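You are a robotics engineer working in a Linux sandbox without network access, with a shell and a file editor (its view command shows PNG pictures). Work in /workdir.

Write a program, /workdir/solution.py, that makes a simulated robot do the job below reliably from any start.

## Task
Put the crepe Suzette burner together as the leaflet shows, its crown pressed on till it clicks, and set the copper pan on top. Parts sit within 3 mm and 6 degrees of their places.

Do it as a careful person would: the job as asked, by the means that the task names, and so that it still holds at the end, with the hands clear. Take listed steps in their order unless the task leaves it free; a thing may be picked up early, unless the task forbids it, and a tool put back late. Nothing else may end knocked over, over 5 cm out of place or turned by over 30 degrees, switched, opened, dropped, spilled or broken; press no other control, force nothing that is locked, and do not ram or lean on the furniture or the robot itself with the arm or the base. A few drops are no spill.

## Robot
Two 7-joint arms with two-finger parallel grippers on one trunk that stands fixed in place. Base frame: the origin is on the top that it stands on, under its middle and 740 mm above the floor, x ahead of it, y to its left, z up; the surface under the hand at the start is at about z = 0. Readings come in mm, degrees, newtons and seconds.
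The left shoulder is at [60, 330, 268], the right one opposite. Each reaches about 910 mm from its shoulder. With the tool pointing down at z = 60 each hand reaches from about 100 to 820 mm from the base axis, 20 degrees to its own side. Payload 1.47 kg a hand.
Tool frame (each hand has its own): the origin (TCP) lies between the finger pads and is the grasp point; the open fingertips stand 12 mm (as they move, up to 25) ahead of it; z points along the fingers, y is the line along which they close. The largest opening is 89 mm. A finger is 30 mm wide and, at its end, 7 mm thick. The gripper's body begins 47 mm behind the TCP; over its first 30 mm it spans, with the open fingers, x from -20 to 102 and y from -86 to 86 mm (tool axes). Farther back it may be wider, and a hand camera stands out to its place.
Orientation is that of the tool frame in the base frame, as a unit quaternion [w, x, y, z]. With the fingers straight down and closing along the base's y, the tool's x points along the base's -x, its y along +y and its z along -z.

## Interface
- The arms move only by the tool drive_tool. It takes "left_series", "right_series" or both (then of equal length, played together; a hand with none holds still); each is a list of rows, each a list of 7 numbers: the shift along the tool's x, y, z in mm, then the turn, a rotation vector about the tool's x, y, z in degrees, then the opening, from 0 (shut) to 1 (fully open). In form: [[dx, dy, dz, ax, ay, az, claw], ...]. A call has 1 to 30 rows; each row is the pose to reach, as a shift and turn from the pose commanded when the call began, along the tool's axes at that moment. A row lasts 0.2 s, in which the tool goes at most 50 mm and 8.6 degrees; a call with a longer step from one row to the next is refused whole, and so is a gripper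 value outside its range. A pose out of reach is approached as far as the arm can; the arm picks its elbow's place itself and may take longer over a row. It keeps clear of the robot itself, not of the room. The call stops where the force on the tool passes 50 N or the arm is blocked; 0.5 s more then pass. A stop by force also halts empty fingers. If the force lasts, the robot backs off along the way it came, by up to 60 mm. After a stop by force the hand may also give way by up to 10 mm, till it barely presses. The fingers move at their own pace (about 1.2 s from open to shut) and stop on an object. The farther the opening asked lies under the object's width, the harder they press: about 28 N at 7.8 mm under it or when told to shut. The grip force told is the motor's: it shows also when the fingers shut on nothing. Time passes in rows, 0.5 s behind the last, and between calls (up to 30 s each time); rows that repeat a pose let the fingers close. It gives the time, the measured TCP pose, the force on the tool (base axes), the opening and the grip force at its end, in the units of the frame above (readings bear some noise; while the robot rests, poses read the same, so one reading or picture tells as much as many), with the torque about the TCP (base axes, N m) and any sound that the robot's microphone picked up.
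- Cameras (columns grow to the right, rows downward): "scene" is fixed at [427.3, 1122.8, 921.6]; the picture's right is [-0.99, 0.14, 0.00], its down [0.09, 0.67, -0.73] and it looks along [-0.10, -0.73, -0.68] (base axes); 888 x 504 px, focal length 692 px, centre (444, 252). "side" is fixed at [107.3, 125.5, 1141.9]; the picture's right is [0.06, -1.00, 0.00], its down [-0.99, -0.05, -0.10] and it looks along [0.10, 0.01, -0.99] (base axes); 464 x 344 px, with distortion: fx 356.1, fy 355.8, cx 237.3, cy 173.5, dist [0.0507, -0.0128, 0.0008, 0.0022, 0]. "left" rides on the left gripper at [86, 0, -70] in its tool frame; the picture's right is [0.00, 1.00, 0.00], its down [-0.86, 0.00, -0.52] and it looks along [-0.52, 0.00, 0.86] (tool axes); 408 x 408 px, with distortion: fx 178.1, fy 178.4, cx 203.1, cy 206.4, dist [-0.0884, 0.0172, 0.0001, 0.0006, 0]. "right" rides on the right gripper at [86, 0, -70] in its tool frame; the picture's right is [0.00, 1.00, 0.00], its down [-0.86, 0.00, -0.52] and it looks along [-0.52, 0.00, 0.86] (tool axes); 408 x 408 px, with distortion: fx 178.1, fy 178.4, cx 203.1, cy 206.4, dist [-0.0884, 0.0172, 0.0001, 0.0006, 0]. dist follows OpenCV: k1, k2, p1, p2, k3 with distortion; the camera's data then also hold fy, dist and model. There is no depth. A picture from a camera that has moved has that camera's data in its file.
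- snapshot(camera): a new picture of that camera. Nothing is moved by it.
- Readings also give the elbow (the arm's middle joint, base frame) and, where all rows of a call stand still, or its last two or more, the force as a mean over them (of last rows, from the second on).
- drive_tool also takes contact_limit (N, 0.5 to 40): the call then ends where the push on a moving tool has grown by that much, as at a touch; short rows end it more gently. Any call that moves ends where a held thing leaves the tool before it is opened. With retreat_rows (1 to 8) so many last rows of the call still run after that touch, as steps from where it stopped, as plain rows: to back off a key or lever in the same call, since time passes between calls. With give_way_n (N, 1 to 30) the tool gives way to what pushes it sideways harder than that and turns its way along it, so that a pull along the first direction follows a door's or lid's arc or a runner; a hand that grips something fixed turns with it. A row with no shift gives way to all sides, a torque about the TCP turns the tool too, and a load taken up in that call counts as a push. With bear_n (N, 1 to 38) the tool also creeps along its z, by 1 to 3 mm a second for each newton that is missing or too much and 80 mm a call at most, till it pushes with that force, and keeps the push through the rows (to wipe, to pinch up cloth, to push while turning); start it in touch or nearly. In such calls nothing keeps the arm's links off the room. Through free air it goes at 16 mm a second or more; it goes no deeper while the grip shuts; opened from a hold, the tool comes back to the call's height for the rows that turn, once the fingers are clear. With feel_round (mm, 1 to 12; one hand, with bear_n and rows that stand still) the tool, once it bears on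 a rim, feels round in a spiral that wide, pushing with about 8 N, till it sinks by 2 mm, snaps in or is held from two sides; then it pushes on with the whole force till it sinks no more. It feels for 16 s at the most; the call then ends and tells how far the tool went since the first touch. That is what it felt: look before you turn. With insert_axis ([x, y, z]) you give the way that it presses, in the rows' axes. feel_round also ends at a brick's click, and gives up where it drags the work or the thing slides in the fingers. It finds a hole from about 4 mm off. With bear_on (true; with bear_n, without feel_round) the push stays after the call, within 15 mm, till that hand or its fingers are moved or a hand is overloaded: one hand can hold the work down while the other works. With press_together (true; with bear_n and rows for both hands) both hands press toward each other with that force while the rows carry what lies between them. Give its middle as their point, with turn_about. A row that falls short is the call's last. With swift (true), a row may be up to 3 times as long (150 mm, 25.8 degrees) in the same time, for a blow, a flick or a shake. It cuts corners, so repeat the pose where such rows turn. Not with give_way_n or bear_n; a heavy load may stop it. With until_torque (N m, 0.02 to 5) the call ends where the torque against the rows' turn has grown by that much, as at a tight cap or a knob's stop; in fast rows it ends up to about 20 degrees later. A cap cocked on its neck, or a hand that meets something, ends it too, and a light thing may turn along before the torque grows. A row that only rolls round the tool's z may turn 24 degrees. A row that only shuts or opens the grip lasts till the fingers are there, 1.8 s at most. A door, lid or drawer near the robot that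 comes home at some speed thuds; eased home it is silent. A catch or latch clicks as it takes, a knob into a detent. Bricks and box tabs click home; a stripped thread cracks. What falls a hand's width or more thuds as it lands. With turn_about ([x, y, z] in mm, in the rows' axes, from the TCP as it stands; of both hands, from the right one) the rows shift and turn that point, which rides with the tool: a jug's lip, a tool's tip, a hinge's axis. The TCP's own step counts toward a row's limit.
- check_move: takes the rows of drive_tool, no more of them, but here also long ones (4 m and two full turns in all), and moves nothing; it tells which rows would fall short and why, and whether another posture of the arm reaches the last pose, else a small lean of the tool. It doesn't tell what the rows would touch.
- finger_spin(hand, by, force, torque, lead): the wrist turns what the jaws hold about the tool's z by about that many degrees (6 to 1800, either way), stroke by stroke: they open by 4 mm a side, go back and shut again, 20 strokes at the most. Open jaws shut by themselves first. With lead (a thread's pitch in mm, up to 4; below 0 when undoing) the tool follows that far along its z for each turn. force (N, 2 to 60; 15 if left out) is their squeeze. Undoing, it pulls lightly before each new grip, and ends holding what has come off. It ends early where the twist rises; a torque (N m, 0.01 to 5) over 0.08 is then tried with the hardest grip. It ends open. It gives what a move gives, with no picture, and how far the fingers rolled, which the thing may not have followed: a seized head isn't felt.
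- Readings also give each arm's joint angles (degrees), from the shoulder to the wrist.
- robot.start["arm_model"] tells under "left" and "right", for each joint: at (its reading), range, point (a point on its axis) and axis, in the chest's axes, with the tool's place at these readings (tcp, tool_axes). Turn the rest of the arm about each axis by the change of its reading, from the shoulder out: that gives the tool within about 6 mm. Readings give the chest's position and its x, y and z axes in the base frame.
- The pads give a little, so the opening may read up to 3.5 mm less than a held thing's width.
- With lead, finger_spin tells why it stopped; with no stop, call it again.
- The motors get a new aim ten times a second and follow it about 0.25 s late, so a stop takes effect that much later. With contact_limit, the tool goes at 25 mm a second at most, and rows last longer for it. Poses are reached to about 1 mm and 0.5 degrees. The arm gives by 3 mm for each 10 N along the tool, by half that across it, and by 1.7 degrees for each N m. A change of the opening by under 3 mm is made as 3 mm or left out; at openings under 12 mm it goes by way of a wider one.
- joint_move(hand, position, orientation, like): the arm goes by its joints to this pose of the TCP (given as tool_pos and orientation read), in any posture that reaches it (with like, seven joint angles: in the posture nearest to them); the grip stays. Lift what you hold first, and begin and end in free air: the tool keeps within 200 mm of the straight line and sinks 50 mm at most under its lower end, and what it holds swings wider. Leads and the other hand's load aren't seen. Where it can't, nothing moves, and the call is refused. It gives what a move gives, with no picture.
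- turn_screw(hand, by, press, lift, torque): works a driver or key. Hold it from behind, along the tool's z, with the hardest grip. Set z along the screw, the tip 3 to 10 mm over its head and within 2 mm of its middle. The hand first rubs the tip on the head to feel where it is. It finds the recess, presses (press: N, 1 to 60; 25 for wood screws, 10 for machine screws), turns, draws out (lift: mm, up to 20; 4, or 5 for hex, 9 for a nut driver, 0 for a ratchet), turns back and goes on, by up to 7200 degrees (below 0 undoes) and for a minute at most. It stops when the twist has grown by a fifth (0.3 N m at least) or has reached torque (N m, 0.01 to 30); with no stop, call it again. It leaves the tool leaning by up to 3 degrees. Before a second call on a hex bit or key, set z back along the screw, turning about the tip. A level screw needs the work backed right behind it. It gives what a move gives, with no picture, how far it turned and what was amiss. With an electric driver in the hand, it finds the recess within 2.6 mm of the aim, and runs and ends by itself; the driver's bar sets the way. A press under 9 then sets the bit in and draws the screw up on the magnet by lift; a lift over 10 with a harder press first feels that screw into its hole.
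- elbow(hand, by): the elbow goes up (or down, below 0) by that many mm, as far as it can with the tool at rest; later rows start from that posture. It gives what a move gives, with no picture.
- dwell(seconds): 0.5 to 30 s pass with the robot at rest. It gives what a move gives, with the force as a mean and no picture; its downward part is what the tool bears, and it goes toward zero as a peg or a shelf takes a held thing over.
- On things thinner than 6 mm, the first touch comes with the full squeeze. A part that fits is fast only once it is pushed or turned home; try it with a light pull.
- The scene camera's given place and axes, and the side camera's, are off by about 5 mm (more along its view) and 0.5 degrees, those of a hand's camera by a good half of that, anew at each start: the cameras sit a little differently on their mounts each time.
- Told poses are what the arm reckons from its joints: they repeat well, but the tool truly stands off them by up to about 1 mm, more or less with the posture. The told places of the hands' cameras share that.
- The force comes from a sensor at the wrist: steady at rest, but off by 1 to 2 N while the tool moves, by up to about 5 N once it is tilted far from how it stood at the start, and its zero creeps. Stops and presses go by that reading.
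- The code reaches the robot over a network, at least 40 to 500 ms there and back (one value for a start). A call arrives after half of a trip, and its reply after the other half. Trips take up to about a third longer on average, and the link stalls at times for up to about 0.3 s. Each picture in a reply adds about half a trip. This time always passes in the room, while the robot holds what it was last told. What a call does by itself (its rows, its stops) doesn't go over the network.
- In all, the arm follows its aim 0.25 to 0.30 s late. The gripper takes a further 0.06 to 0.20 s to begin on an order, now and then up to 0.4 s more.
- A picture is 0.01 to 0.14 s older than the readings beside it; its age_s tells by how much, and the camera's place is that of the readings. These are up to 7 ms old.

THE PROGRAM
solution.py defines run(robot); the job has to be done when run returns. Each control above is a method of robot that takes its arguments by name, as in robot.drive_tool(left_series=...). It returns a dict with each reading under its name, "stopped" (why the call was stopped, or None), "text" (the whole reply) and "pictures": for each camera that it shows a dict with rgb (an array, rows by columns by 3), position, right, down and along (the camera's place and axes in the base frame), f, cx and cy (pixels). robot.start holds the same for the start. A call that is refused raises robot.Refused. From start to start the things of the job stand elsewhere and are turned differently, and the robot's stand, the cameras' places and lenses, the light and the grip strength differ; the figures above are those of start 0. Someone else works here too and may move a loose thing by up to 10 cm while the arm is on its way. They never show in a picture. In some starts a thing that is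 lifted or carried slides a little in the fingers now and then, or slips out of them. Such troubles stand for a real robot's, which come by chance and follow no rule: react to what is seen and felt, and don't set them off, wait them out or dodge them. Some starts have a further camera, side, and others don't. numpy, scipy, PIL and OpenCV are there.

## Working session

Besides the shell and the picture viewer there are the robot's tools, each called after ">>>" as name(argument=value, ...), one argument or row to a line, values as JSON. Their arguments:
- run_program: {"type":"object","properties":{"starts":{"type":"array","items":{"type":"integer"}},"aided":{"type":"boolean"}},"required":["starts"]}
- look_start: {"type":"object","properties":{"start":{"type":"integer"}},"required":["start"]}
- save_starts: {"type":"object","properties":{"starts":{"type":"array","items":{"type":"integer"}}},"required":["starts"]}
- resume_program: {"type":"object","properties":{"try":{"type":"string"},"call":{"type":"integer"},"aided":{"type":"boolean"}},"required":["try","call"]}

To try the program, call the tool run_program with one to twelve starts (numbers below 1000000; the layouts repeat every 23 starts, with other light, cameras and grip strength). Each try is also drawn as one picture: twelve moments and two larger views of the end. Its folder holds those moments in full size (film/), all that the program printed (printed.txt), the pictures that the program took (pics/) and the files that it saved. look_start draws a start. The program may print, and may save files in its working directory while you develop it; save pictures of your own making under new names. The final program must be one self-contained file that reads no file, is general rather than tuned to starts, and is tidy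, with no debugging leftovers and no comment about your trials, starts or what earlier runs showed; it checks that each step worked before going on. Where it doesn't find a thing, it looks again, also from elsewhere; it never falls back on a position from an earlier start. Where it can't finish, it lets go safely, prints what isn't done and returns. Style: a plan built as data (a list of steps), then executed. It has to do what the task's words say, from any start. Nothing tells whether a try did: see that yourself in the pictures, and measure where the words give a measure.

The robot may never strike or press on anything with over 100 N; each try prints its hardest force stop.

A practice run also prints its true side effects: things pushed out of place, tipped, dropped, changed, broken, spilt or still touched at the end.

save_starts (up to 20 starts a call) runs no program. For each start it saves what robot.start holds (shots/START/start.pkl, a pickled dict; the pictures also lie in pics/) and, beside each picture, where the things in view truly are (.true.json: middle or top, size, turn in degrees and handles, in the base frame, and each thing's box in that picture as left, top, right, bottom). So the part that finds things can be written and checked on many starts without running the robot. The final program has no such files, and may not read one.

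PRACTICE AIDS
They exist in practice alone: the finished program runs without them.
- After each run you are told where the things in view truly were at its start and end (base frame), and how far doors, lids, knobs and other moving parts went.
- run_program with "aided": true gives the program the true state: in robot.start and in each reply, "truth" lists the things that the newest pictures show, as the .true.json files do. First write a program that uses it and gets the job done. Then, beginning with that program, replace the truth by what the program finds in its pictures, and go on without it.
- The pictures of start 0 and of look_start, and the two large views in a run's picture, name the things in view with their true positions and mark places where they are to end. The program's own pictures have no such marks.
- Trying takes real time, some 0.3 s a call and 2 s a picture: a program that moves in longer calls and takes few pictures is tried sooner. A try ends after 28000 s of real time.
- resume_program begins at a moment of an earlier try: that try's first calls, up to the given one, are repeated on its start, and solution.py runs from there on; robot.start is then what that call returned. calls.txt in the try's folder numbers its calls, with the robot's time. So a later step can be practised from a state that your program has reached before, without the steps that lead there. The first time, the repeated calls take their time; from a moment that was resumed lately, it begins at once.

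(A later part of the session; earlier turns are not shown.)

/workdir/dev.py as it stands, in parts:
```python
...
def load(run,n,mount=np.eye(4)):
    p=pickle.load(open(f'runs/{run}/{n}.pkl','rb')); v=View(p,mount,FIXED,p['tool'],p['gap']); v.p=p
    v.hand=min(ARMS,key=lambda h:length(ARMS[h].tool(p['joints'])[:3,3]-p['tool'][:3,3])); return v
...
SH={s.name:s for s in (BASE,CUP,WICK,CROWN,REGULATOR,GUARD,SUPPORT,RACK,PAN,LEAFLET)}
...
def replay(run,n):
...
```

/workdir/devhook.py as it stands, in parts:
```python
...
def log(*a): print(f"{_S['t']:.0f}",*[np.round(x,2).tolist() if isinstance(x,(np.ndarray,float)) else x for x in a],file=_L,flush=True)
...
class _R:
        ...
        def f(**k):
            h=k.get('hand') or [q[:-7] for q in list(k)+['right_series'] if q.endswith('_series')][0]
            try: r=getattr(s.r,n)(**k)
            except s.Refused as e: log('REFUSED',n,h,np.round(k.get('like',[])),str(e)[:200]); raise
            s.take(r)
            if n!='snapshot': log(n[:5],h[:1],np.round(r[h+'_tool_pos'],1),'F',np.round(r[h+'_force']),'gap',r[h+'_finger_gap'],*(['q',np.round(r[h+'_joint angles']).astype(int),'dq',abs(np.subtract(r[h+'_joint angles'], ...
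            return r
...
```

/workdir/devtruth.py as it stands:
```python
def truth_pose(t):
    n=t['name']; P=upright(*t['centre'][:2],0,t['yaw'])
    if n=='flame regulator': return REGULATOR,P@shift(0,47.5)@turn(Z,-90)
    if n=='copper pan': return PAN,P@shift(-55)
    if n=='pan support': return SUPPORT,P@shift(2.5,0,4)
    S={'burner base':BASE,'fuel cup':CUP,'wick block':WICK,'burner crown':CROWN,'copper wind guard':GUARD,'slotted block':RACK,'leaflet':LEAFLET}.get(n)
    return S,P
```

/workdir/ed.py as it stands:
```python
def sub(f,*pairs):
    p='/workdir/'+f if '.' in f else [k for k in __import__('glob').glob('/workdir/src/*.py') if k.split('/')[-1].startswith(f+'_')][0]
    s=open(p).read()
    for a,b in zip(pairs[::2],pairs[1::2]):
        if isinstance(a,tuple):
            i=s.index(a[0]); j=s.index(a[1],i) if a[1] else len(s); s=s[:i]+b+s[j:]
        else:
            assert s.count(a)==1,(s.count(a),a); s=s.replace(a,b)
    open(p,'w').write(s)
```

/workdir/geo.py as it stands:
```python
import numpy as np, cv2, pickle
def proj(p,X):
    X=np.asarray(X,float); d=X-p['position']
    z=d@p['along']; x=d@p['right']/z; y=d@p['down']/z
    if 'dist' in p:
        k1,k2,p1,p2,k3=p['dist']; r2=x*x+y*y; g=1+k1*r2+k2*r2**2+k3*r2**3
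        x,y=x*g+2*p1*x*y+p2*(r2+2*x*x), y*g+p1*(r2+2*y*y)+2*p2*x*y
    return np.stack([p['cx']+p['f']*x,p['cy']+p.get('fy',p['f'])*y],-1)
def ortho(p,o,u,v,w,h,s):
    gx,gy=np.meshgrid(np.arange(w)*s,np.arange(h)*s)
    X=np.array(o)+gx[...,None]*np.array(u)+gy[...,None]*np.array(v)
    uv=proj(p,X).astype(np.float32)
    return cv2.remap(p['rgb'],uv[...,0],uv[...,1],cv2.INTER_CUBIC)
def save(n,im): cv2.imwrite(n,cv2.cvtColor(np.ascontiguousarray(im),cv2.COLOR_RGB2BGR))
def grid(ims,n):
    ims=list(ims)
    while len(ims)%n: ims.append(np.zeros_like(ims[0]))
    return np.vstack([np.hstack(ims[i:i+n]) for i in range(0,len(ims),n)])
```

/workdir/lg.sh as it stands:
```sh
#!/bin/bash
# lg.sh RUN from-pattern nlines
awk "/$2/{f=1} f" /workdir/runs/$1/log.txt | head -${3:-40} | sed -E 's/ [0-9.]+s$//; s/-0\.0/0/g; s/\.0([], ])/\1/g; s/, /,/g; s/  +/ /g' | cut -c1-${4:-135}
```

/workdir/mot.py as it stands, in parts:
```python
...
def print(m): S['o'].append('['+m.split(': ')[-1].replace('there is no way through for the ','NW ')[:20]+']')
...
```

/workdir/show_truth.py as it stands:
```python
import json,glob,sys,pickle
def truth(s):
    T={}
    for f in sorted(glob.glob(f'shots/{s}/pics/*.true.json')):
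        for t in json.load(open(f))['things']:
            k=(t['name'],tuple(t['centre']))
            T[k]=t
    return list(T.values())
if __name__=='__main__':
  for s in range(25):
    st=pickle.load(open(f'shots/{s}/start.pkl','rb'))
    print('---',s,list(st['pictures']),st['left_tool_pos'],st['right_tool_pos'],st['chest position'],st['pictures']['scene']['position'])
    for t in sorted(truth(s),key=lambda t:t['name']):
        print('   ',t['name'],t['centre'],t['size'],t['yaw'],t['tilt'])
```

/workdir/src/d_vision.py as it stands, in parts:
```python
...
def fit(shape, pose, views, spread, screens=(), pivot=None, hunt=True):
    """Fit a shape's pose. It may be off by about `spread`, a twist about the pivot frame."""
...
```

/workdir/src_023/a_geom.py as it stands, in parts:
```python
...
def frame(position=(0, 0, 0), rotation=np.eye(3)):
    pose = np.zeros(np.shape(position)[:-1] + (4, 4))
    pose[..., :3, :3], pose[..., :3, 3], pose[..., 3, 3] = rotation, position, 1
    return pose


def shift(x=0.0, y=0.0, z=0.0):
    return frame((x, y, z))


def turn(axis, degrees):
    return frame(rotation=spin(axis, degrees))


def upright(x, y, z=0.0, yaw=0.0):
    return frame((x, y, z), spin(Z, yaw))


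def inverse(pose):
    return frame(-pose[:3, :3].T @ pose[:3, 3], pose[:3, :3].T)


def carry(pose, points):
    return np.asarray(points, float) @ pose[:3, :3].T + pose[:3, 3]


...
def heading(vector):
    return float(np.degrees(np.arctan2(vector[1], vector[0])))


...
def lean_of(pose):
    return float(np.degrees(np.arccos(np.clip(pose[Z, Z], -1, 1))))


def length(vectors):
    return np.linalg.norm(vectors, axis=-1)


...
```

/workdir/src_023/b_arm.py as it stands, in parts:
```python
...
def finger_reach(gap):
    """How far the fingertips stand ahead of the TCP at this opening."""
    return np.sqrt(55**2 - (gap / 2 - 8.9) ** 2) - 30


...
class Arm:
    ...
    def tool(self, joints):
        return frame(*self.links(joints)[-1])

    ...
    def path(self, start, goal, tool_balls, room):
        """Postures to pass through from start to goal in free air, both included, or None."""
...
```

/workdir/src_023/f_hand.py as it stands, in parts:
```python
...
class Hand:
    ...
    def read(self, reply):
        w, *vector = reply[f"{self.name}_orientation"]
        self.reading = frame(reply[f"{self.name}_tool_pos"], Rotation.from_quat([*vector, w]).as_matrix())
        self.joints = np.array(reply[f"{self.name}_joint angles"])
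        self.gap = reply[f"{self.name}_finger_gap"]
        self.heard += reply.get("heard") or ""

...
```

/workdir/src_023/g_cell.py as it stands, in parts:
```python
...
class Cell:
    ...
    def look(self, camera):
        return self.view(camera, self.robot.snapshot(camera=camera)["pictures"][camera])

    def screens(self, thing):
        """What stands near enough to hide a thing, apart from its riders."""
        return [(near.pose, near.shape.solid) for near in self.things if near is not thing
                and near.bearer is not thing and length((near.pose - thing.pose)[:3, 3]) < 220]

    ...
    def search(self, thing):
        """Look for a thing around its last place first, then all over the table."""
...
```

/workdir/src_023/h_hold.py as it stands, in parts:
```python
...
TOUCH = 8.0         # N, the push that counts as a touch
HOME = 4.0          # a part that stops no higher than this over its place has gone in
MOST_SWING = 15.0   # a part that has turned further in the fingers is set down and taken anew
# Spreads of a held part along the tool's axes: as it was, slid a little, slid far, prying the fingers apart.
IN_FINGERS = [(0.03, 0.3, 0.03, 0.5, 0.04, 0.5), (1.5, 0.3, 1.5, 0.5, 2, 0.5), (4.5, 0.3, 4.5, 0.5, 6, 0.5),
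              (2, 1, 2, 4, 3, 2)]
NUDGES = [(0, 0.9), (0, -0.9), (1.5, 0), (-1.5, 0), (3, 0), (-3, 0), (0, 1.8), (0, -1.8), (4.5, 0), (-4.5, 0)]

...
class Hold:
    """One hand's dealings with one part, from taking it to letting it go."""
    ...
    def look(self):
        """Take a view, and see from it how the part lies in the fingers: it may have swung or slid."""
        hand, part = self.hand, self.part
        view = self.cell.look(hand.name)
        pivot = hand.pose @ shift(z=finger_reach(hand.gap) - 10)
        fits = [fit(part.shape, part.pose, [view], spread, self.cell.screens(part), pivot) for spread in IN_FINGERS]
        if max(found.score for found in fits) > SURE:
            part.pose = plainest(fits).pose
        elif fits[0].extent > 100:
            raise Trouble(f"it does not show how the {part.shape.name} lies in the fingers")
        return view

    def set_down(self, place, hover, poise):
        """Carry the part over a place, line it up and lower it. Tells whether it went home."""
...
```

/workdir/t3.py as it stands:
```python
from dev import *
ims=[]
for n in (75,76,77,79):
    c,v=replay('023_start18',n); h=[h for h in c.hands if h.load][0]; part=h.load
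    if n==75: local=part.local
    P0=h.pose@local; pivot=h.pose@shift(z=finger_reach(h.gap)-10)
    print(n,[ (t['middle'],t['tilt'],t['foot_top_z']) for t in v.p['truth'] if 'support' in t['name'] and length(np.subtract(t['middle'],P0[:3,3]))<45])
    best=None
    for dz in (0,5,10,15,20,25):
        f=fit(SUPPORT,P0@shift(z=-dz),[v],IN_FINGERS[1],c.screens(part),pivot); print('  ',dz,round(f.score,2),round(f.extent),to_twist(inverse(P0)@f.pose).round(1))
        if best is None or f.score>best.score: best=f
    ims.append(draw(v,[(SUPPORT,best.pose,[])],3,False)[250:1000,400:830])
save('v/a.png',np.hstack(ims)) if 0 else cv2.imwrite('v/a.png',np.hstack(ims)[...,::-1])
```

View /workdir/v/a.png

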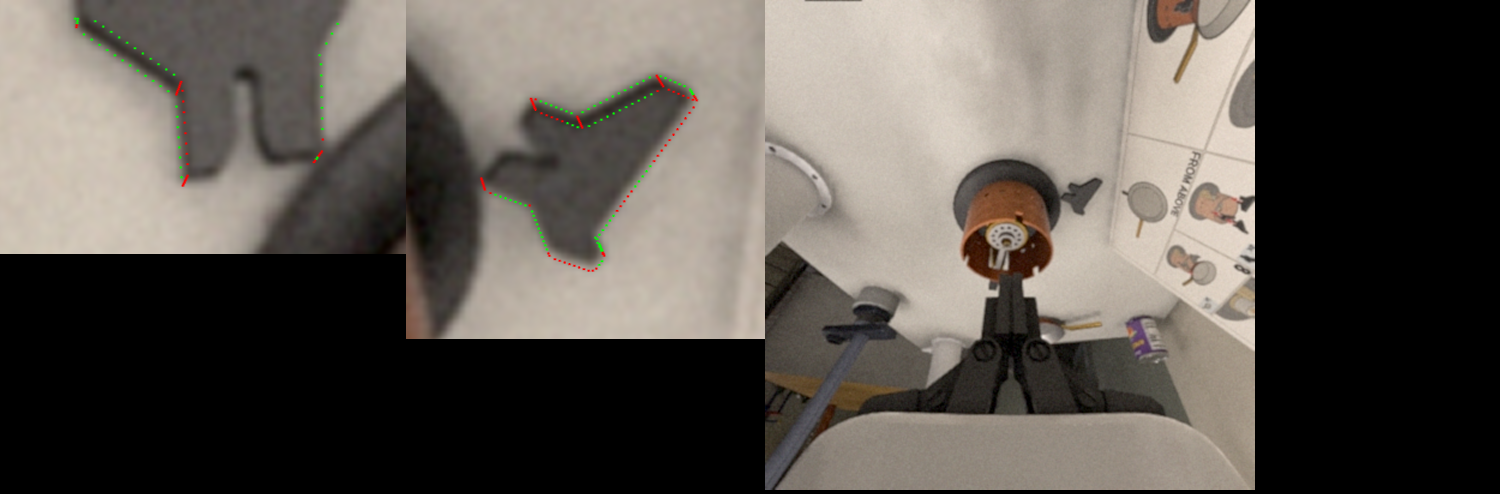

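```bash
cd /workdir; sed -i "s/    print(n,\[ (t.*/    print(n,[(t['tilt'],t['foot_top_z'],to_twist(inverse(P0)@truth_pose(t)[1]).round(1)) for t in v.p['truth'] if 'support' in t['name'] and length((truth_pose(t)[1]-P0)[:2,3])<30])/" t3.py; python t3.py
```

```text
75 [(0, [4.0, 53.0], array([-0.2, -0.3,  0.5, -0.2, -0. ,  0.4]))]
   0 0.77 52 [ 0.1 -0.   0.8  0.3 -0.2  0.1]
   5 0.77 48 [ 0.2 -0.1 -2.7  0.1  1.3  0.4]
   10 0.68 49 [ 0.4 -0.1 -5.8  0.2  2.3  0.4]
   15 0.71 49 [  0.8   0.3 -10.    0.3   3.6   0.5]
   20 0.45 54 [ -1.8   0.4 -17.9   0.1   1.9   0. ]
   25 0.42 55 [ -1.4   0.6 -21.3   0.3   2.6  -0.2]
76 [(1, [13.0, 62.0], array([  0.9,  -0.4, -27.4,  -0.2,  -0. ,   0.4]))]
   0 0.43 65 [ 1.8  0.2 -0.1 -0.4 -4.  -0.3]
   5 0.6 68 [ -0.7   0.3 -10.3   0.2  -1.1  -0.2]
   10 0.81 64 [  0.6   0.1 -16.    0.2  -0.4   0.1]
   15 0.84 62 [  1.   -0.  -18.2   0.1  -0.    0.1]
   20 0.84 62 [  1.3  -0.1 -18.5   0.1  -0.3   0.1]
   25 0.82 62 [  1.6  -0.1 -21.2   0.    0.4   0.2]
77 [(13, [118.0, 180.0], array([  34.2,    1.3, -134.7,    0.5,  -13.3,    0.2]))]
   0 0.4 69 [ 0.7  0.5 -1.7  0.1  3.2 -0.5]
   5 0.52 75 [ -0.2   0.1 -10.4  -0.1  -1.8  -0.3]
   10 0.77 69 [  0.9  -0.1 -18.   -0.   -0.3   0.2]
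   15 0.84 69 [  1.5  -0.3 -18.5  -0.3  -0.8  -0. ]
   20 0.84 67 [  1.6  -0.2 -18.6  -0.1  -0.9  -0. ]
   25 0.77 66 [  1.9  -0.1 -21.   -0.1  -0.3   0. ]
79 [(17, [80.0, 145.0], array([ 27.4,   1.5, -96.8,   0.8, -14.8,   0.2]))]
   0 0.35 65 [ 3.8  0.3 -1.8 -0.2 -3.8 -0.2]
   5 0.62 71 [  1.2  -0.1 -11.5   0.   -2.1  -0. ]
   10 0.66 67 [ -4.1  -0.  -14.4   0.1   3.8   0.2]
   15 0.71 66 [ -1.5  -0.1 -16.5  -0.    2.5  -0. ]
   20 0.73 63 [  0.6   0.1 -18.    0.3   0.9   0. ]
   25 0.77 60 [  2.1   0.1 -19.4   0.3   0.9   0.1]
```

View /workdir/v/a.png

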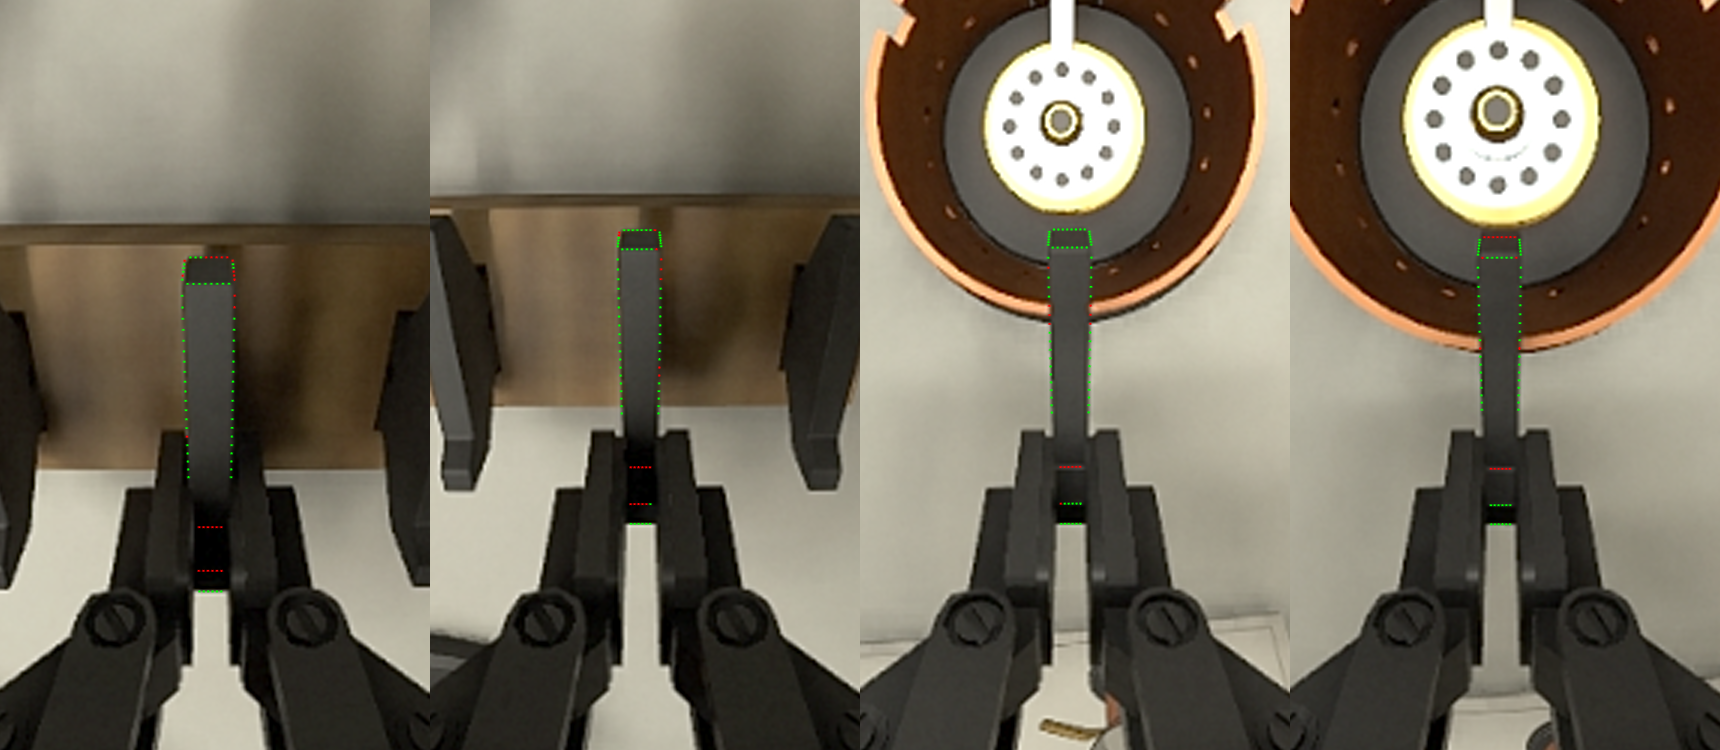

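```bash
cd /workdir; for r in 023_start10 022_start9; do ./lg.sh $r 'set the fuel cup' 200 150 | grep -v plain | awk '/=====/&&n++{exit} !/fit cup/ || c++%4==0' | grep -v "joint" | tail -32 | grep -v "held z" | head -20; echo; done
```

```text
91 fit cup v[22] s0.69 e172 d[0.7,-0.1,0.4,0,-0.4,0] err[-0.5 -0.4 z105.7/105 y0 t0.4/1]
91 fit base v[22] s0.80 e599 d[0,1.4,0.2,0,0,-0.1] err[-0.1 0.2 z0.2/0 y0.6 t0.0/0]
97 drive r [402.8,156.9,74.1] F [0,0,0] gap 49.6 
97 fit cup v[23] s0.77 e167 d[0.9,0.1,0.6,0.1,-0.4,0.1] err[0.4 -0.1 z40.5/40 y0 t0.4/1]
97 fit base v[23] s0.84 e530 d[0.4,0.4,0.6,0,0,0] err[0.4 0.1 z0.6/0 y0.6 t0.0/0]
101 drive r [403.2,158,62.8] F [0,0,0] gap 49.1 STOP stopped in row 8 (right hand): the force on the tool changed 
101 fit cup v[24] s0.71 e151 d[0.8,0.2,0.6,0.2,-2.3,0.1] err[0.1 -0.1 z28.8/27 y0 t2.3/3]
104 drive r [404.3,158.6,66.6] F [0,0,0] gap 49.1 
106 drive r [404.5,158.8,64] F [0,0,0] gap 49.1 STOP stopped in row 4 (right hand): the force on the tool changed 
106 fit cup v[25] s0.71 e168 d[-0.2,0,0.3,0.2,-3.9,0.2] err[0.3 -0.6 z30.1/27 y0 t3.8/5]
109 drive r [407,158.4,67.7] F [0,0,0] gap 49.1 
112 drive r [406.4,159.1,62.3] F [-1,0,0] gap 49.1 STOP stopped in row 5 (right hand): the force on the tool changed 
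112 fit cup v[26] s0.65 e155 d[0.6,0,0.2,0,-1.4,-0.1] err[-0.2 -0.7 z29.2/28 y0 t1.5/2]
115 drive r [408.9,158.9,66.2] F [0,0,0] gap 49.1 
117 drive r [408.4,159.6,63.5] F [0,0,-1] gap 49.1 STOP stopped in row 4 (right hand): the force on the tool changed 
117 fit cup v[27] s0.64 e153 d[-0.1,0,0,-0.1,-1.7,-0.1] err[-0.9 -0.6 z30.1/29 y0 t1.5/2]
120 drive r [407.7,158.1,67.1] F [0,0,0] gap 49.1 
122 drive r [406.2,159.3,60.7] F [0,0,0] gap 48.9 STOP stopped in row 6 (right hand): the force on the tool changed 
122 fit cup v[28] s0.66 e140 d[0.3,0,0.2,0,-1.2,0.1] err[-0.6 -0.2 z28.1/26 y0 t1.5/2]
126 drive r [406.3,159.3,60.9] F [0,0,0] gap 61.6 

94 fit cup v[22] s0.71 e159 d[-0.1,0,-3.9,0.1,1.9,-0.4] err[-2.7 -1.2 z101.8/100 y0 t2.1/2]
94 fit base v[22] s0.83 e753 d[0.4,0.3,1.2,0,0,0] err[-0.2 0.4 z1.2/0 y-0.4 t0.1/0]
99 drive r [406,-288.6,83.4] F [0,0,-1] gap 49.2 
99 fit cup v[23] s0.68 e159 d[0.1,0,0.1,-0.2,0.1,-0.2] err[-2.7 -0.5 z41.0/40 y0 t0.3/1]
99 fit base v[23] s0.75 e506 d[-0.2,-0.1,1.5,0,0,0.2] err[-0.4 0.3 z1.5/0 y-0.2 t0.0/0]
102 drive r [404.5,-287.9,72.3] F [-2,-1,0] gap 49.2 STOP stopped in row 7 (right hand): the force on the tool changed 
102 fit cup v[24] s0.66 e137 d[1.5,0.1,0.4,0.1,-0.2,0] err[-1.2 -0.6 z30.0/29 y0 t0.3/0]
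103 drive r [406.8,-286.5,76.2] F [0,0,-1] gap 49.2 
104 drive r [405.2,-287.3,73.5] F [-2,-1,0] gap 49.2 STOP stopped in row 3 (right hand): the force on the tool changed 
104 fit cup v[25] s0.67 e138 d[0.7,0.1,0.3,0.1,-0.1,0] err[-1.4 -0.7 z31.4/30 y0 t0.5/1]
106 drive r [406.8,-287.7,77.1] F [0,-1,-1] gap 49.2 
108 drive r [406.9,-287.5,74.6] F [0,-1,1] gap 49.2 STOP stopped in row 4 (right hand): the force on the tool changed 
108 fit cup v[26] s0.67 e154 d[0.5,-0.2,0.2,-0.2,-1.3,-0.2] err[-2.4 -0.8 z32.4/30 y0 t1.5/2]
109 drive r [407,-287.5,77.7] F [0,0,-1] gap 49.2 
111 drive r [407.2,-286.5,75.1] F [0,0,-1] gap 48.9 STOP stopped in row 4 (right hand): the force on the tool changed 
111 fit cup v[27] s0.71 e153 d[2.6,-0.1,0.7,0,-6.9,0] err[0.2 0.2 z33.5/29 y0 t7.3/7]
112 drive r [407.5,-287.2,78.1] F [0,-1,-1] gap 48.9 
114 drive r [407,-287.2,66.5] F [-1,-1,1] gap 48.9 STOP stopped in row 7 (right hand): the force on the tool changed 
114 fit cup v[28] s0.60 e123 d[1.2,0.2,0,0.2,-0.6,-0.4] err[-0.6 -0.1 z25.3/24 y0 t0.6/0]
116 drive r [407,-287.2,66.4] F [0,0,0] gap 62.4 
```

```bash
cd /workdir; cat > pk.py <<'EOF'
import sys,re,glob,collections
seat=dict(cup=24,block=28,crown=52,regulator=65,guard=16,support=70,pan=112)
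out=collections.defaultdict(list)
for d in sorted(sum([glob.glob(f'runs/{p}*') for p in sys.argv[1:]],[])):
    L=open(d+'/log.txt').read().split('\n'); seq=[]
    for i,l in enumerate(L):
        if 'STOP stopped in row' in l and i+1<len(L):
            m=re.search(r'fit (\w+) .* z(\S+)/(\S+) y\S+ t(\S+)/(\S+)\]',L[i+1]); h=[k for k in L[i+1:i+10] if 'held z' in k]
            if m and h and m[1] in seat: seq.append(f"{float(h[0].split()[3])-seat[m[1]]:.0f}/{float(m[3])-seat[m[1]]:.0f}")
        if ' DONE ' in l:
            out[l.split()[2]].append((d[5:].replace('start','')+':' if len(seq)>1 else '')+','.join(seq)); seq=[]
for k,v in out.items(): print(k,' '.join(v))
EOF
python pk.py 020 022 023
```

```text
cup 020_1:-24/-24,1/0 020_3:6/3,2/0 1/0 -1/0 0/0 1/0 5/2 022_9:6/5,7/6,8/6,10/5,1/0 023_10:5/3,6/3,5/4,6/5,4/2 023_11:5/2,1/0 0/0 5/4
block 020_1:-27/-28,1/0 0/0 0/0 -2/0 0/0 -0/0 -0/0 2/0 0/0 0/0 0/0 0/0
crown 020_1:-51/-52,-0/-2 -1/-1 020_5:6/3,9/8,8/5,8/5,-1/-2 -2/-3 -1/-2 -2/-1 0/-2  -1/-1 023_11:5/-2,6/-1,1/-1 -1/-2 -1/-2
regulator 020_1:-64/-65,2/-2 1/-1 0/-1 -2/-1 1/-1 022_12:7/-6,1/-2 0/-1 2/-1 -1/-1 -1/-1 0/-1 -0/-1
guard 1/0 2/0 2/0 -0/0 0/0 1/0 2/0 2/0 1/0 1/0 2/0 1/0
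support -0/0 0/0 0/-1 -1/0 020_3:15/16,15/16,11/11,14/15,16/16,-1/0 -1/0 0/0 1/0 -1/-1 -1/0 -1/0 -2/0 -1/-1 0/0 0/0 022_12:11/12,15/15,11/12,-1/-1 -1/0 -2/-1 0/0 0/-1 022_6:-68/-70,1/0 1/0 -0/-1 1/0 -0/0 023_10:14/15,14/15,14/15,-2/-2 -0/0 1/0 -0/0 0/0 023_13:10/11,12/13,10/11,-2/-1 -0/0 -1/0 023_18:17/10,18/11,16/10,16/10,17/11,16/10,17/11,16/11,16/11,15/9,2/-4,-65/-70,-71/-70,1/-1 1/0 0/-1
pan -113/-112 2/-3 -1/-3   -110/-113 2/-4 0/-3 -1/-2 0/-2 0/-2
```

```bash
cd /workdir; cat > t1.py <<'EOF'
from ed import sub
sub('h',
('# Spreads of a held','NUDGES ='),
'''# Spreads of a held part along the tool's axes: as it was, slid a little, slid far, prying the fingers apart.
FAST, SLID = (0.03, 0.3, 0.03, 0.5, 0.04, 0.5), (1.5, 0.3, 1.5, 0.5, 2, 0.5)
SLID_FAR, PRYING = (4.5, 0.3, 4.5, 0.5, 6, 0.5), (2, 1, 2, 4, 3, 2)
''',
'HOME = 4.0 ','HOME = 5.0 ',
('''        pivot = hand.pose @ shift(z=finger_reach(hand.gap) - 10)''','''        if max(found.score'''),
'''        pivot = hand.pose @ shift(z=finger_reach(hand.gap) - 10)

        def match(spread, sunk=0):
            pose = hand.pose @ frame(sunk * hand.pose[Z, :3] * (-1, 0, -1)) @ part.local
            return fit(part.shape, pose, [view], spread, self.cell.screens(part), pivot)

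        far = max((match(SLID_FAR, sunk) for sunk in (0, 9, 18)), key=lambda found: found.score)
        fits = [match(FAST), match(SLID), far, match(PRYING)]
''')
EOF
python t1.py; cat > ih.py <<'EOF'
from dev import *
import re
runs=sorted(sum([glob.glob(f'runs/{p}*') for p in sys.argv[2:]],[]))[int(sys.argv[1])::2]; N=0
for d in runs:
    for n in range(13,200):
        if not os.path.exists(f'{d}/v{n}.pkl'): break
        p=pickle.load(open(f'{d}/v{n}.pkl','rb'))
        if not any(b=='hand' for _,_,b in p['things']) or p['camera'] not in ARMS: continue
        c,v=replay(d[5:],n); h=[h for h in c.hands if h.load][0]; part=h.load; P0=part.pose; c.look=lambda cam:v
        F=[]; _p=plainest
        def plainest(f): F.extend(f); return _p(f)
        try: Hold(c,h,part,None,None,None,0).look()
        except Trouble: print(d,n,'TROUBLE')
        plainest=_p; N+=1
        T=[(truth_pose(t)[1],t) for t in v.p['truth'] if truth_pose(t)[0] is part.shape]
        if not T or not F: continue
        T,t=min(T,key=lambda k:length((k[0]-P0)[:2,3]))
        def e(P): return np.r_[(P-T)[:2,3],carry(P,part.shape.edges[:,:3])[:,2].min()-t['foot_top_z'][0],lean_of(P)-t['tilt']].round(1)
        k=[f is _p(F) for f in F].index(True)
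        if k>1 or abs(e(part.pose)[:3]).max()>3.5: print(d[5:],n,part.shape.name.split()[-1],k,np.round([f.score for f in F],2),'was',e(P0),'now',e(part.pose),flush=True)
print(N)
EOF
export OMP_NUM_THREADS=1; (python ih.py 0 022 023 > o0.txt 2>&1 & python ih.py 1 022 023 > o1.txt 2>&1; wait); cat o0.txt o1.txt | sed 's/  */ /g'
```

```text
284
150
```

```bash
cd /workdir; sed -i 's/^import re/import re,dev/; s/        def plainest(f): F.extend(f); return _p(f)/        dev.plainest=lambda f:(F.extend(f),_p(f))[1]/; s/plainest=_p; N+=1/N+=1/' ih.py; export OMP_NUM_THREADS=1; (python ih.py 0 022 023 > o0.txt 2>&1 & python ih.py 1 022 023 > o1.txt 2>&1; wait); cat o0.txt o1.txt | sed 's/  */ /g'
```

```text
022_start1 21 cup 1 [0.61 0.76 0.76 0.74] was [-0.4 1.5 0.6 0.1] now [-0.5 3.6 -0.2 0.9]
022_start1 105 pan 2 [0.43 0.63 0.74 0.76] was [ 0.7 1.8 5.2 -0.9] now [-0.9 5.8 3. 0.6]
022_start1 106 pan 2 [0.61 0.62 0.71 0.73] was [0.8 4.4 2.3 0.6] now [-0.1 5.7 1.8 0.5]
022_start1 107 pan 1 [0.76 0.86 0.86 0.82] was [-3.5 -3.8 1.6 -0.8] now [-4. -4.1 0.7 -0.4]
022_start1 109 pan 0 [0.83 0.84 0.76 0.78] was [-3.5 -4.4 1.4 -0. ] now [-3.7 -4.2 1.5 0.6]
022_start6 84 support 1 [0.51 0.66 0.75 0.76] was [-24.9 -5.9 0.9 0. ] now [-27.3 -7. 0.6 0.3]
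022_start6 85 support 0 [0.63 0.66 0.72 0.68] was [-27.6 -7.1 1. 0.7] now [-27.5 -7.2 1. 0.7]
022_start6 118 pan 1 [0.59 0.81 0.82 0.86] was [-1.1 2.3 7.5 -2. ] now [-3.2 3.7 5.8 -0.2]
022_start6 119 pan 0 [0.89 0.89 0.89 0.89] was [-1.7 1.5 5.6 0.4] now [-1.8 1.4 5.6 0.2]
022_start6 121 pan 0 [0.87 0.86 0.86 0.87] was [-1.9 1.2 3.5 0.1] now [-1.9 1.3 3.6 0.1]
022_start6 122 pan 0 [0.86 0.86 0.86 0.86] was [-2.1 1. 4.1 0.4] now [-2. 1.1 4.1 0.6]
022_start6 127 pan 1 [0.33 0.69 0.71 0.71] was [-3. 1.4 7.8 -1.8] now [-0.8 -1.6 4.7 -0.1]
023_start10 91 support 1 [0.6 0.78 0.76 0.78] was [ 0.6 -1.5 -0.8 0.1] now [ 0.9 -4. -2.4 2.5]
023_start10 110 pan 3 [0.5 0.65 0.68 0.79] was [ 1.1 1.8 6.2 -0.8] now [-0.1 0.5 5.6 0.5]
023_start10 111 pan 0 [0.78 0.78 0.79 0.79] was [0. 1. 4.6 0.7] now [-0.1 0.8 4.5 0.4]
023_start10 114 pan 0 [0.77 0.74 0.76 0.73] was [-0.8 -0.1 3.9 -0.3] now [-0.8 0.1 3.9 0.1]
023_start13 102 support 1 [0.15 0.88 0.9 0.88] was [-24.5 7.2 0.1 -0.1] now [-25.6 7.1 0.5 1.8]
023_start13 103 support 0 [0.91 0.91 0.91 0.9 ] was [-24.8 6.9 0.6 1.2] now [-24.8 6.8 0.6 1.2]
023_start13 113 support 0 [0.71 0.72 0.7 0.7 ] was [-2.8 3.3 0.5 -0.3] now [-2.5 3.6 0.5 -0.1]
023_start13 121 pan 0 [0.77 0.76 0.76 0.83] was [ 0.3 4.1 4.5 -0.8] now [ 0.6 3.6 4.3 -0.5]
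023_start13 122 pan 0 [0.78 0.81 0.82 0.83] was [ 0.4 3. 4.3 -0.6] now [ 0.7 2.7 3.9 -0.4]
023_start18 76 support 2 [0.31 0.43 0.85 0.45] was [-0.5 0.7 18.4 -0.6] now [ 0.6 0.5 0.1 -0.1]
023_start18 77 support 1 [0.47 0.74 0.85 0.81] was [ -3.7 -3.1 13.1 -12.8] now [ -0.7 -0.6 10. -11.8]
023_start18 78 support 0 [0.73 0.82 0.81 0.76] was [ -0.7 -0.2 10.1 -13.6] now [ -0.7 -0.2 10.1 -13.6]
023_start18 79 support 1 [0.48 0.74 0.72 0.73] was [ -0.5 -0.5 9.8 -16.6] now [ 1.7 1.4 6.8 -16.6]
023_start18 80 support 0 [0.72 0.69 0.77 0.62] was [ 1.9 1.8 6.7 -18.8] now [ 2. 1.7 6.7 -18.9]
023_start18 81 support 0 [0.6 0.62 0.69 0.68] was [ 2. 1.6 7.2 -18.7] now [ 2.1 1.5 7.2 -18.6]
023_start18 82 support 0 [0.66 0.66 0.7 0.63] was [ 2.9 2.2 6. -18.9] now [ 2.9 2.2 6. -18.8]
023_start18 83 support 0 [0.73 0.79 0.69 0.69] was [ 3.6 2.5 5.6 -18.6] now [ 3.6 2.5 5.6 -18.6]
023_start18 84 support 0 [0.61 0.6 0.74 0.63] was [ 3. 2.3 5.5 -18.6] now [ 3. 2.2 5.5 -18.6]
023_start18 85 support 0 [0.69 0.68 0.7 0.67] was [ 3.1 2.4 6. -18.6] now [ 3.2 2.3 6. -18.6]
023_start18 86 support 0 [0.68 0.69 0.72 0.69] was [ 3.7 2.1 5.2 -18.6] now [ 3.7 2.1 5.2 -18.6]
023_start18 87 support 0 [0.69 0.64 0.67 0.68] was [ 3. 1.9 5.4 -18.8] now [ 3.1 1.9 5.4 -18.8]
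023_start18 88 support 0 [0.69 0.69 0.72 0.67] was [ 3.6 2.6 6.2 -19.8] now [ 3.6 2.5 6.2 -19.9]
023_start18 89 support 0 [0.51 0.5 0.6 0.59] was [ 3.3 2. 5.7 -19.7] now [ 3.2 2.1 5.7 -19.6]
023_start18 94 support 2 [0.15 0.29 0.6 0.42] was [ 7.8 9.2 -0.1 1.8] now [1. 2.9 2.3 0.9]
023_start18 103 support 1 [0.6 0.78 0.77 0.78] was [ 0.7 -24.5 0.6 0. ] now [ 0.9 -26.4 0.3 -0.3]
023_start18 104 support 0 [0.61 0.61 0.63 0.63] was [ 0.8 -26. 0.5 -0.3] now [ 0.9 -26. 0.6 -0.3]
023_start18 105 support 0 [0.8 0.78 0.79 0.74] was [ 1.2 -26.2 0.3 -0. ] now [ 1.2 -26.2 0.2 -0. ]
023_start18 106 support 0 [0.67 0.67 0.68 0.67] was [ 0.6 -26.3 0.3 -0.2] now [ 0.5 -26.3 0.3 -0.2]
023_start18 107 support 0 [0.79 0.73 0.73 0.75] was [ 0.9 -26.2 0.4 0.1] now [ 0.8 -26.2 0.4 0.1]
023_start18 110 support 1 [0.64 0.83 0.77 0.85] was [ 0.9 -24.5 0.3 0.1] now [ 1.1 -26.2 0.1 -0.1]
023_start18 111 support 0 [0.63 0.63 0.62 0.62] was [ 0.5 -26.1 0.3 -0.1] now [ 0.6 -26.1 0.3 -0.1]
023_start18 137 support 1 [0.29 0.54 0.66 0.67] was [-0.5 -0. 2.6 0.1] now [-5.9 1.6 3.2 3.2]
023_start18 149 pan 2 [0.57 0.63 0.7 0.74] was [ 0.7 -0. 2.1 0.1] now [ 1. 3.9 -0.1 0.7]
023_start18 150 pan 0 [0.69 0.72 0.73 0.73] was [1.4 3.9 1. 1. ] now [1.3 3.9 0.7 1. ]
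023_start18 152 pan 0 [0.74 0.75 0.75 0.75] was [-2.1 3.8 2.1 0. ] now [-2.3 3.7 1.9 0.1]
284
022_start12 58 regulator 3 [0.08 0.23 0.2 0.49] was [ 0.3 0.1 2. -5.7] now [0.7 2.2 0.9 0.1]
022_start12 59 regulator 3 [0.33 0.33 0.31 0.56] was [ 1.1 2.8 2.3 -1.7] now [0.4 0.9 0.9 0.1]
022_start12 112 pan 0 [0.75 0.8 0.72 0.73] was [-2.5 0.1 10.3 -1.8] now [-1.6 0.2 4.7 0.2]
022_start12 114 pan 1 [0.67 0.8 0.8 0.81] was [-2.2 0.2 2.8 -3. ] now [-2.5 -0.2 4.2 0.4]
022_start9 35 block 0 [0.81 0.81 0.82 0.82] was [-1.4 0.1 3.7 -1. ] now [-1.4 0.1 3.7 -0.9]
022_start9 108 pan 0 [0.71 0.67 0.68 0.76] was [1.7 1.4 4.1 0.1] now [1.1 1.1 3.8 0.4]
022_start9 109 pan 0 [0.77 0.78 0.79 0.75] was [ 0.9 0.9 4.8 -0.6] now [ 0.5 0.4 3.6 -0.6]
022_start9 110 pan 1 [0.53 0.81 0.83 0.82] was [-0.9 1.6 5.4 -0.8] now [-0.4 2.4 4.6 -0.2]
022_start9 113 pan 1 [0.46 0.8 0.81 0.81] was [-0.4 0.8 5.8 -0.3] now [0.4 1.7 5.7 0.5]
150
```

```bash
cd /workdir; cat > sl.py <<'EOF'
from dev import *
runs=sorted(sum([glob.glob(f'runs/{p}*') for p in sys.argv[1:]],[]))
for d in runs:
    last=None
    for n in range(13,200):
        if not os.path.exists(f'{d}/v{n}.pkl'): break
        p=pickle.load(open(f'{d}/v{n}.pkl','rb')); H=[(nm,P) for nm,P,b in p['things'] if b=='hand']
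        if not H or p['camera'] not in ARMS: last=None; continue
        S=SH[H[0][0]]; T=[(truth_pose(t)[1],t) for t in p['truth'] if truth_pose(t)[0] is S]
        if not T: continue
        T,t=min(T,key=lambda k:length((k[0]-H[0][1])[:2,3])); tool=p['tool']
        G=upright(*tool[:3,3],heading(tool[:3,1])-90); rel=carry(inverse(G),np.r_[T[:2,3],np.mean(t['foot_top_z'])]); cur=(rel,t['tilt'],lean_of(tool),n)
        if last and abs(cur[2]-last[2])<1.5 and (length(cur[0]-last[0])>2.5 or abs(cur[1]-last[1])>2) : print(d[5:],n,n-n0,S.name.split()[-1],'tooltilt',round(180-cur[2]),(cur[0]-last[0]).round(),'tilt',last[1],cur[1])
        if not last: n0=n
        last=cur
EOF
python sl.py 019 020 022 023 | grep -v " pan "
```

```text
019_start12 56 4 regulator tooltilt 1 [-0.  1.  3.] tilt 1 2
019_start5 74 2 guard tooltilt 15 [ 8.  0. -3.] tilt 1 9
019_start5 98 5 support tooltilt 30 [ 1.  0. -1.] tilt 0 3
019_start5 101 8 support tooltilt 27 [-0.  0.  2.] tilt 3 6
019_start7 42 4 crown tooltilt 0 [ 1. -0.  3.] tilt 0 2
019_start7 70 2 guard tooltilt 1 [-1. -3. -0.] tilt 1 0
019_start9 24 4 cup tooltilt 15 [-0. -0.  1.] tilt 0 6
019_start9 31 1 block tooltilt 0 [-0. -0. -7.] tilt 0 0
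020_start1 78 2 crown tooltilt 30 [2. 1. 1.] tilt 0 1
020_start1 94 2 regulator tooltilt 0 [-0.  1. -5.] tilt 0 4
020_start1 136 2 support tooltilt 1 [-0. -1. -1.] tilt 0 3
020_start5 42 4 crown tooltilt 1 [-0. -0.  0.] tilt 0 6
020_start5 53 2 regulator tooltilt 0 [ 1.  2. -2.] tilt 1 3
020_start7 45 2 crown tooltilt 0 [2. 0. 7.] tilt 0 0
020_start7 47 4 crown tooltilt 0 [-0. -1. -0.] tilt 0 3
020_start7 54 2 regulator tooltilt 15 [-1. -2. -4.] tilt 0 4
020_start7 66 2 guard tooltilt 1 [-1. -3. -1.] tilt 1 0
020_start7 78 2 support tooltilt 0 [-0.  3.  1.] tilt 0 0
022_start1 41 2 crown tooltilt 30 [ 3.  1. -0.] tilt 0 1
022_start1 79 2 support tooltilt 1 [-1. -3.  1.] tilt 0 1
022_start12 56 4 regulator tooltilt 30 [-1.  0.  7.] tilt 0 6
022_start6 23 4 cup tooltilt 14 [0. 0. 1.] tilt 1 4
022_start6 65 2 guard tooltilt 1 [-1. -1. -6.] tilt 0 1
022_start6 95 2 support tooltilt 30 [ 0. -1. -3.] tilt 0 3
022_start6 104 2 support tooltilt 45 [-1.  2. -4.] tilt 0 1
022_start9 22 2 cup tooltilt 29 [-1. -1. -3.] tilt 0 2
022_start9 27 7 cup tooltilt 28 [ 1. -0.  1.] tilt 2 7
023_start11 24 4 cup tooltilt 1 [ 0.  0. -0.] tilt 0 3
023_start11 48 4 crown tooltilt 0 [0. 0. 1.] tilt 0 11
023_start11 58 2 regulator tooltilt 1 [-2. -1. -0.] tilt 0 0
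023_start11 70 2 guard tooltilt 1 [-2.  3. -0.] tilt 1 0
023_start11 91 2 support tooltilt 1 [-2.  3. -0.] tilt 0 1
023_start13 27 2 cup tooltilt 15 [-3.  1. -7.] tilt 0 2
023_start13 54 2 regulator tooltilt 1 [-0.  1. -5.] tilt 0 4
023_start13 114 2 support tooltilt 30 [ 3. -0. -1.] tilt 1 3
023_start18 39 2 crown tooltilt 0 [-1.  0.  3.] tilt 0 2
023_start18 76 1 support tooltilt 0 [  1.  -0. -19.] tilt 0 1
023_start18 79 4 support tooltilt 15 [-1. -0.  2.] tilt 14 17
023_start18 119 2 support tooltilt 2 [ 2. -1. -1.] tilt 0 2
023_start18 137 2 support tooltilt 0 [ 1.  0. -3.] tilt 0 0
```

```bash
cd /workdir; cat > ih.py <<'EOF'
from dev import *
runs=sorted(sum([glob.glob(f'runs/{p}*') for p in sys.argv[2:]],[]))[int(sys.argv[1])::2]; OUT=[]
for d in runs:
    k=0
    for n in range(13,200):
        if not os.path.exists(f'{d}/v{n}.pkl'): break
        p=pickle.load(open(f'{d}/v{n}.pkl','rb'))
        if not any(b=='hand' for _,_,b in p['things']) or p['camera'] not in ARMS: k=0; continue
        k+=1
        if k>7: continue
        c,v=replay(d[5:],n); h=[h for h in c.hands if h.load][0]; part=h.load; P0=part.pose
        T=[(truth_pose(t)[1],t) for t in v.p['truth'] if truth_pose(t)[0] is part.shape]
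        if not T: continue
        T,t=min(T,key=lambda k:length((k[0]-P0)[:2,3]))
        if t['tilt']>40: continue
        def e(P): return np.r_[(P-T)[:2,3],carry(P,part.shape.edges[:,:3])[:,2].min()-t['foot_top_z'][0],lean_of(P)-t['tilt']].round(1)
        down=-h.pose[Z,:3]; pivot=h.pose@shift(z=finger_reach(h.gap)-10)@turn(Y,heading(down[[2,0]]))
        def m(sp,P=P0,s=0): return fit(part.shape,frame(s*pivot[:3,Z])@P,[v],sp,c.screens(part),pivot)
        R={}; R['fast']=m(FAST)
        for nm,sp in dict(sunk=(0.4,0.3,4,0.5,1,0.5),sunk2=(0.3,0.3,4,0.5,2.5,0.5)).items(): R[nm]=max((m(sp,s=s) for s in (0,9,18)),key=lambda f:f.score)
        R['sunk0']=m((0.4,0.3,4,0.5,1,0.5))
        R['slid']=m(SLID); R['slidS']=m(SLID,R['sunk'].pose); R['far']=m(SLID_FAR); R['farS']=m(SLID_FAR,R['sunk'].pose); R['pry']=m(PRYING); R['pryS']=m(PRYING,R['sunk'].pose)
        OUT.append((d[5:],n,k,part.shape.name.split()[-1],e(P0),{a:(f.score,f.extent,e(f.pose)) for a,f in R.items()}))
pickle.dump(OUT,open(f'/tmp/ih{sys.argv[1]}.pkl','wb')); print(len(OUT))
EOF
export OMP_NUM_THREADS=1; time (python ih.py 0 019 020 022 023 > o0.txt 2>&1 & python ih.py 1 019 020 022 023 > o1.txt 2>&1; wait); cat o0.txt o1.txt | tail
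```

```text
507
390
real	4m50.256s
user	8m32.659s
sys	0m10.211s
```

```bash
cd /workdir; cat > ih2.py <<'EOF'
import pickle,numpy as np
D=[d for k in '01' for d in pickle.load(open(f'/tmp/ih{k}.pkl','rb'))]
D=[d for d in D if not(d[0]=='023_start18' and 77<=d[1]<=89) and max(r[0] for r in d[5].values())>.33]
med={s:np.median([d[4][2] for d in D if d[3]==s]) for s in {d[3] for d in D}}
def err(d,e): return np.linalg.norm([e[0],e[1],e[2]-med[d[3]],.5*e[3]])
def rule(names,a,b):
    def f(R):
        best=max(R[n][0] for n in names); return next(R[n][2] for n in names if R[n][0]>best-a-b/(R[n][1]+20))
    return f
S=['cup','block','crown','regulator','guard','support','pan']; print(' '*44,S)
for names in (['fast'],['fast','slid','far','pry'],['fast','sunk','slidS','farS','pryS'],['fast','sunk','slid','far','pry'],['fast','sunk2','slid','far','pry'],['fast','sunk','farS','pryS'],['fast','sunk0','sunk','slidS','farS','pry'],['fast','sunk2','farS','pry']):
  for a,b in ((.06,7),(.04,4),(.08,10)):
    f=rule(names,a,b); E={s:np.array([err(d,f(d[5])) for d in D if d[3]==s]) for s in S}
    print(f"{','.join(names):36s}{a} {b:2d}",*[f'{np.sqrt((e**2).mean()):.2f}/{(e>3).sum():<2d}' for e in E.values()])
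    if len(names)==1: break
print([len(e) for e in E.values()])
EOF
python ih2.py
```

```text
                                             ['cup', 'block', 'crown', 'regulator', 'guard', 'support', 'pan']
fast                                0.06  7 2.02/7  1.90/5  2.01/5  2.48/9  2.45/4  2.35/22 7.43/41
fast,slid,far,pry                   0.06  7 1.84/3  1.77/4  1.41/0  1.44/2  1.76/3  2.00/19 3.90/40
fast,slid,far,pry                   0.04  4 1.91/5  1.77/4  1.41/0  1.45/1  1.75/3  2.04/21 3.87/37
fast,slid,far,pry                   0.08 10 1.82/2  1.75/4  1.41/0  1.43/2  1.76/3  2.00/21 3.86/39
fast,sunk,slidS,farS,pryS           0.06  7 1.78/3  1.73/3  2.56/1  2.51/5  1.77/3  2.09/14 5.31/44
fast,sunk,slidS,farS,pryS           0.04  4 1.82/4  1.87/5  2.57/1  2.52/4  1.75/3  2.07/13 4.89/43
fast,sunk,slidS,farS,pryS           0.08 10 1.77/3  1.71/3  2.56/1  2.51/5  1.77/3  2.10/16 5.30/42
fast,sunk,slid,far,pry              0.06  7 1.76/3  1.72/3  1.40/0  2.51/5  1.77/3  1.88/14 3.98/41
fast,sunk,slid,far,pry              0.04  4 1.81/3  1.72/3  1.41/0  2.16/3  1.75/3  1.87/14 3.96/40
fast,sunk,slid,far,pry              0.08 10 1.77/3  1.71/3  2.56/1  2.51/5  1.77/3  1.88/16 3.97/42
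fast,sunk2,slid,far,pry             0.06  7 1.78/3  1.76/5  1.43/0  2.13/3  1.77/3  2.50/20 4.01/43
fast,sunk2,slid,far,pry             0.04  4 1.84/4  1.75/5  1.43/0  2.13/2  1.74/2  2.38/21 3.97/40
fast,sunk2,slid,far,pry             0.08 10 1.78/3  1.73/4  1.43/0  2.13/3  1.76/3  2.26/20 3.95/43
fast,sunk,farS,pryS                 0.06  7 1.78/3  1.73/3  2.56/1  2.51/5  1.76/3  2.09/14 5.32/44
fast,sunk,farS,pryS                 0.04  4 1.94/5  1.88/5  2.57/1  2.52/4  1.75/3  2.09/14 4.73/43
fast,sunk,farS,pryS                 0.08 10 1.77/3  1.71/3  2.56/1  2.51/5  1.77/3  2.10/16 5.28/42
fast,sunk0,sunk,slidS,farS,pry      0.06  7 1.75/2  1.72/4  2.56/1  2.51/5  1.77/3  2.09/14 4.00/41
fast,sunk0,sunk,slidS,farS,pry      0.04  4 1.82/4  1.85/5  1.40/0  2.14/3  1.75/3  2.08/13 4.01/39
fast,sunk0,sunk,slidS,farS,pry      0.08 10 1.75/2  1.71/4  2.56/1  2.51/5  1.77/3  2.09/16 3.87/40
fast,sunk2,farS,pry                 0.06  7 1.78/3  1.76/5  1.43/0  2.13/3  1.76/3  2.67/21 4.03/43
fast,sunk2,farS,pry                 0.04  4 1.83/4  1.88/6  1.43/0  2.13/2  1.74/2  2.70/21 4.01/41
fast,sunk2,farS,pry                 0.08 10 1.78/3  1.72/4  1.43/0  2.13/3  1.76/3  2.44/20 3.95/43
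[118, 108, 107, 98, 93, 267, 101]
```

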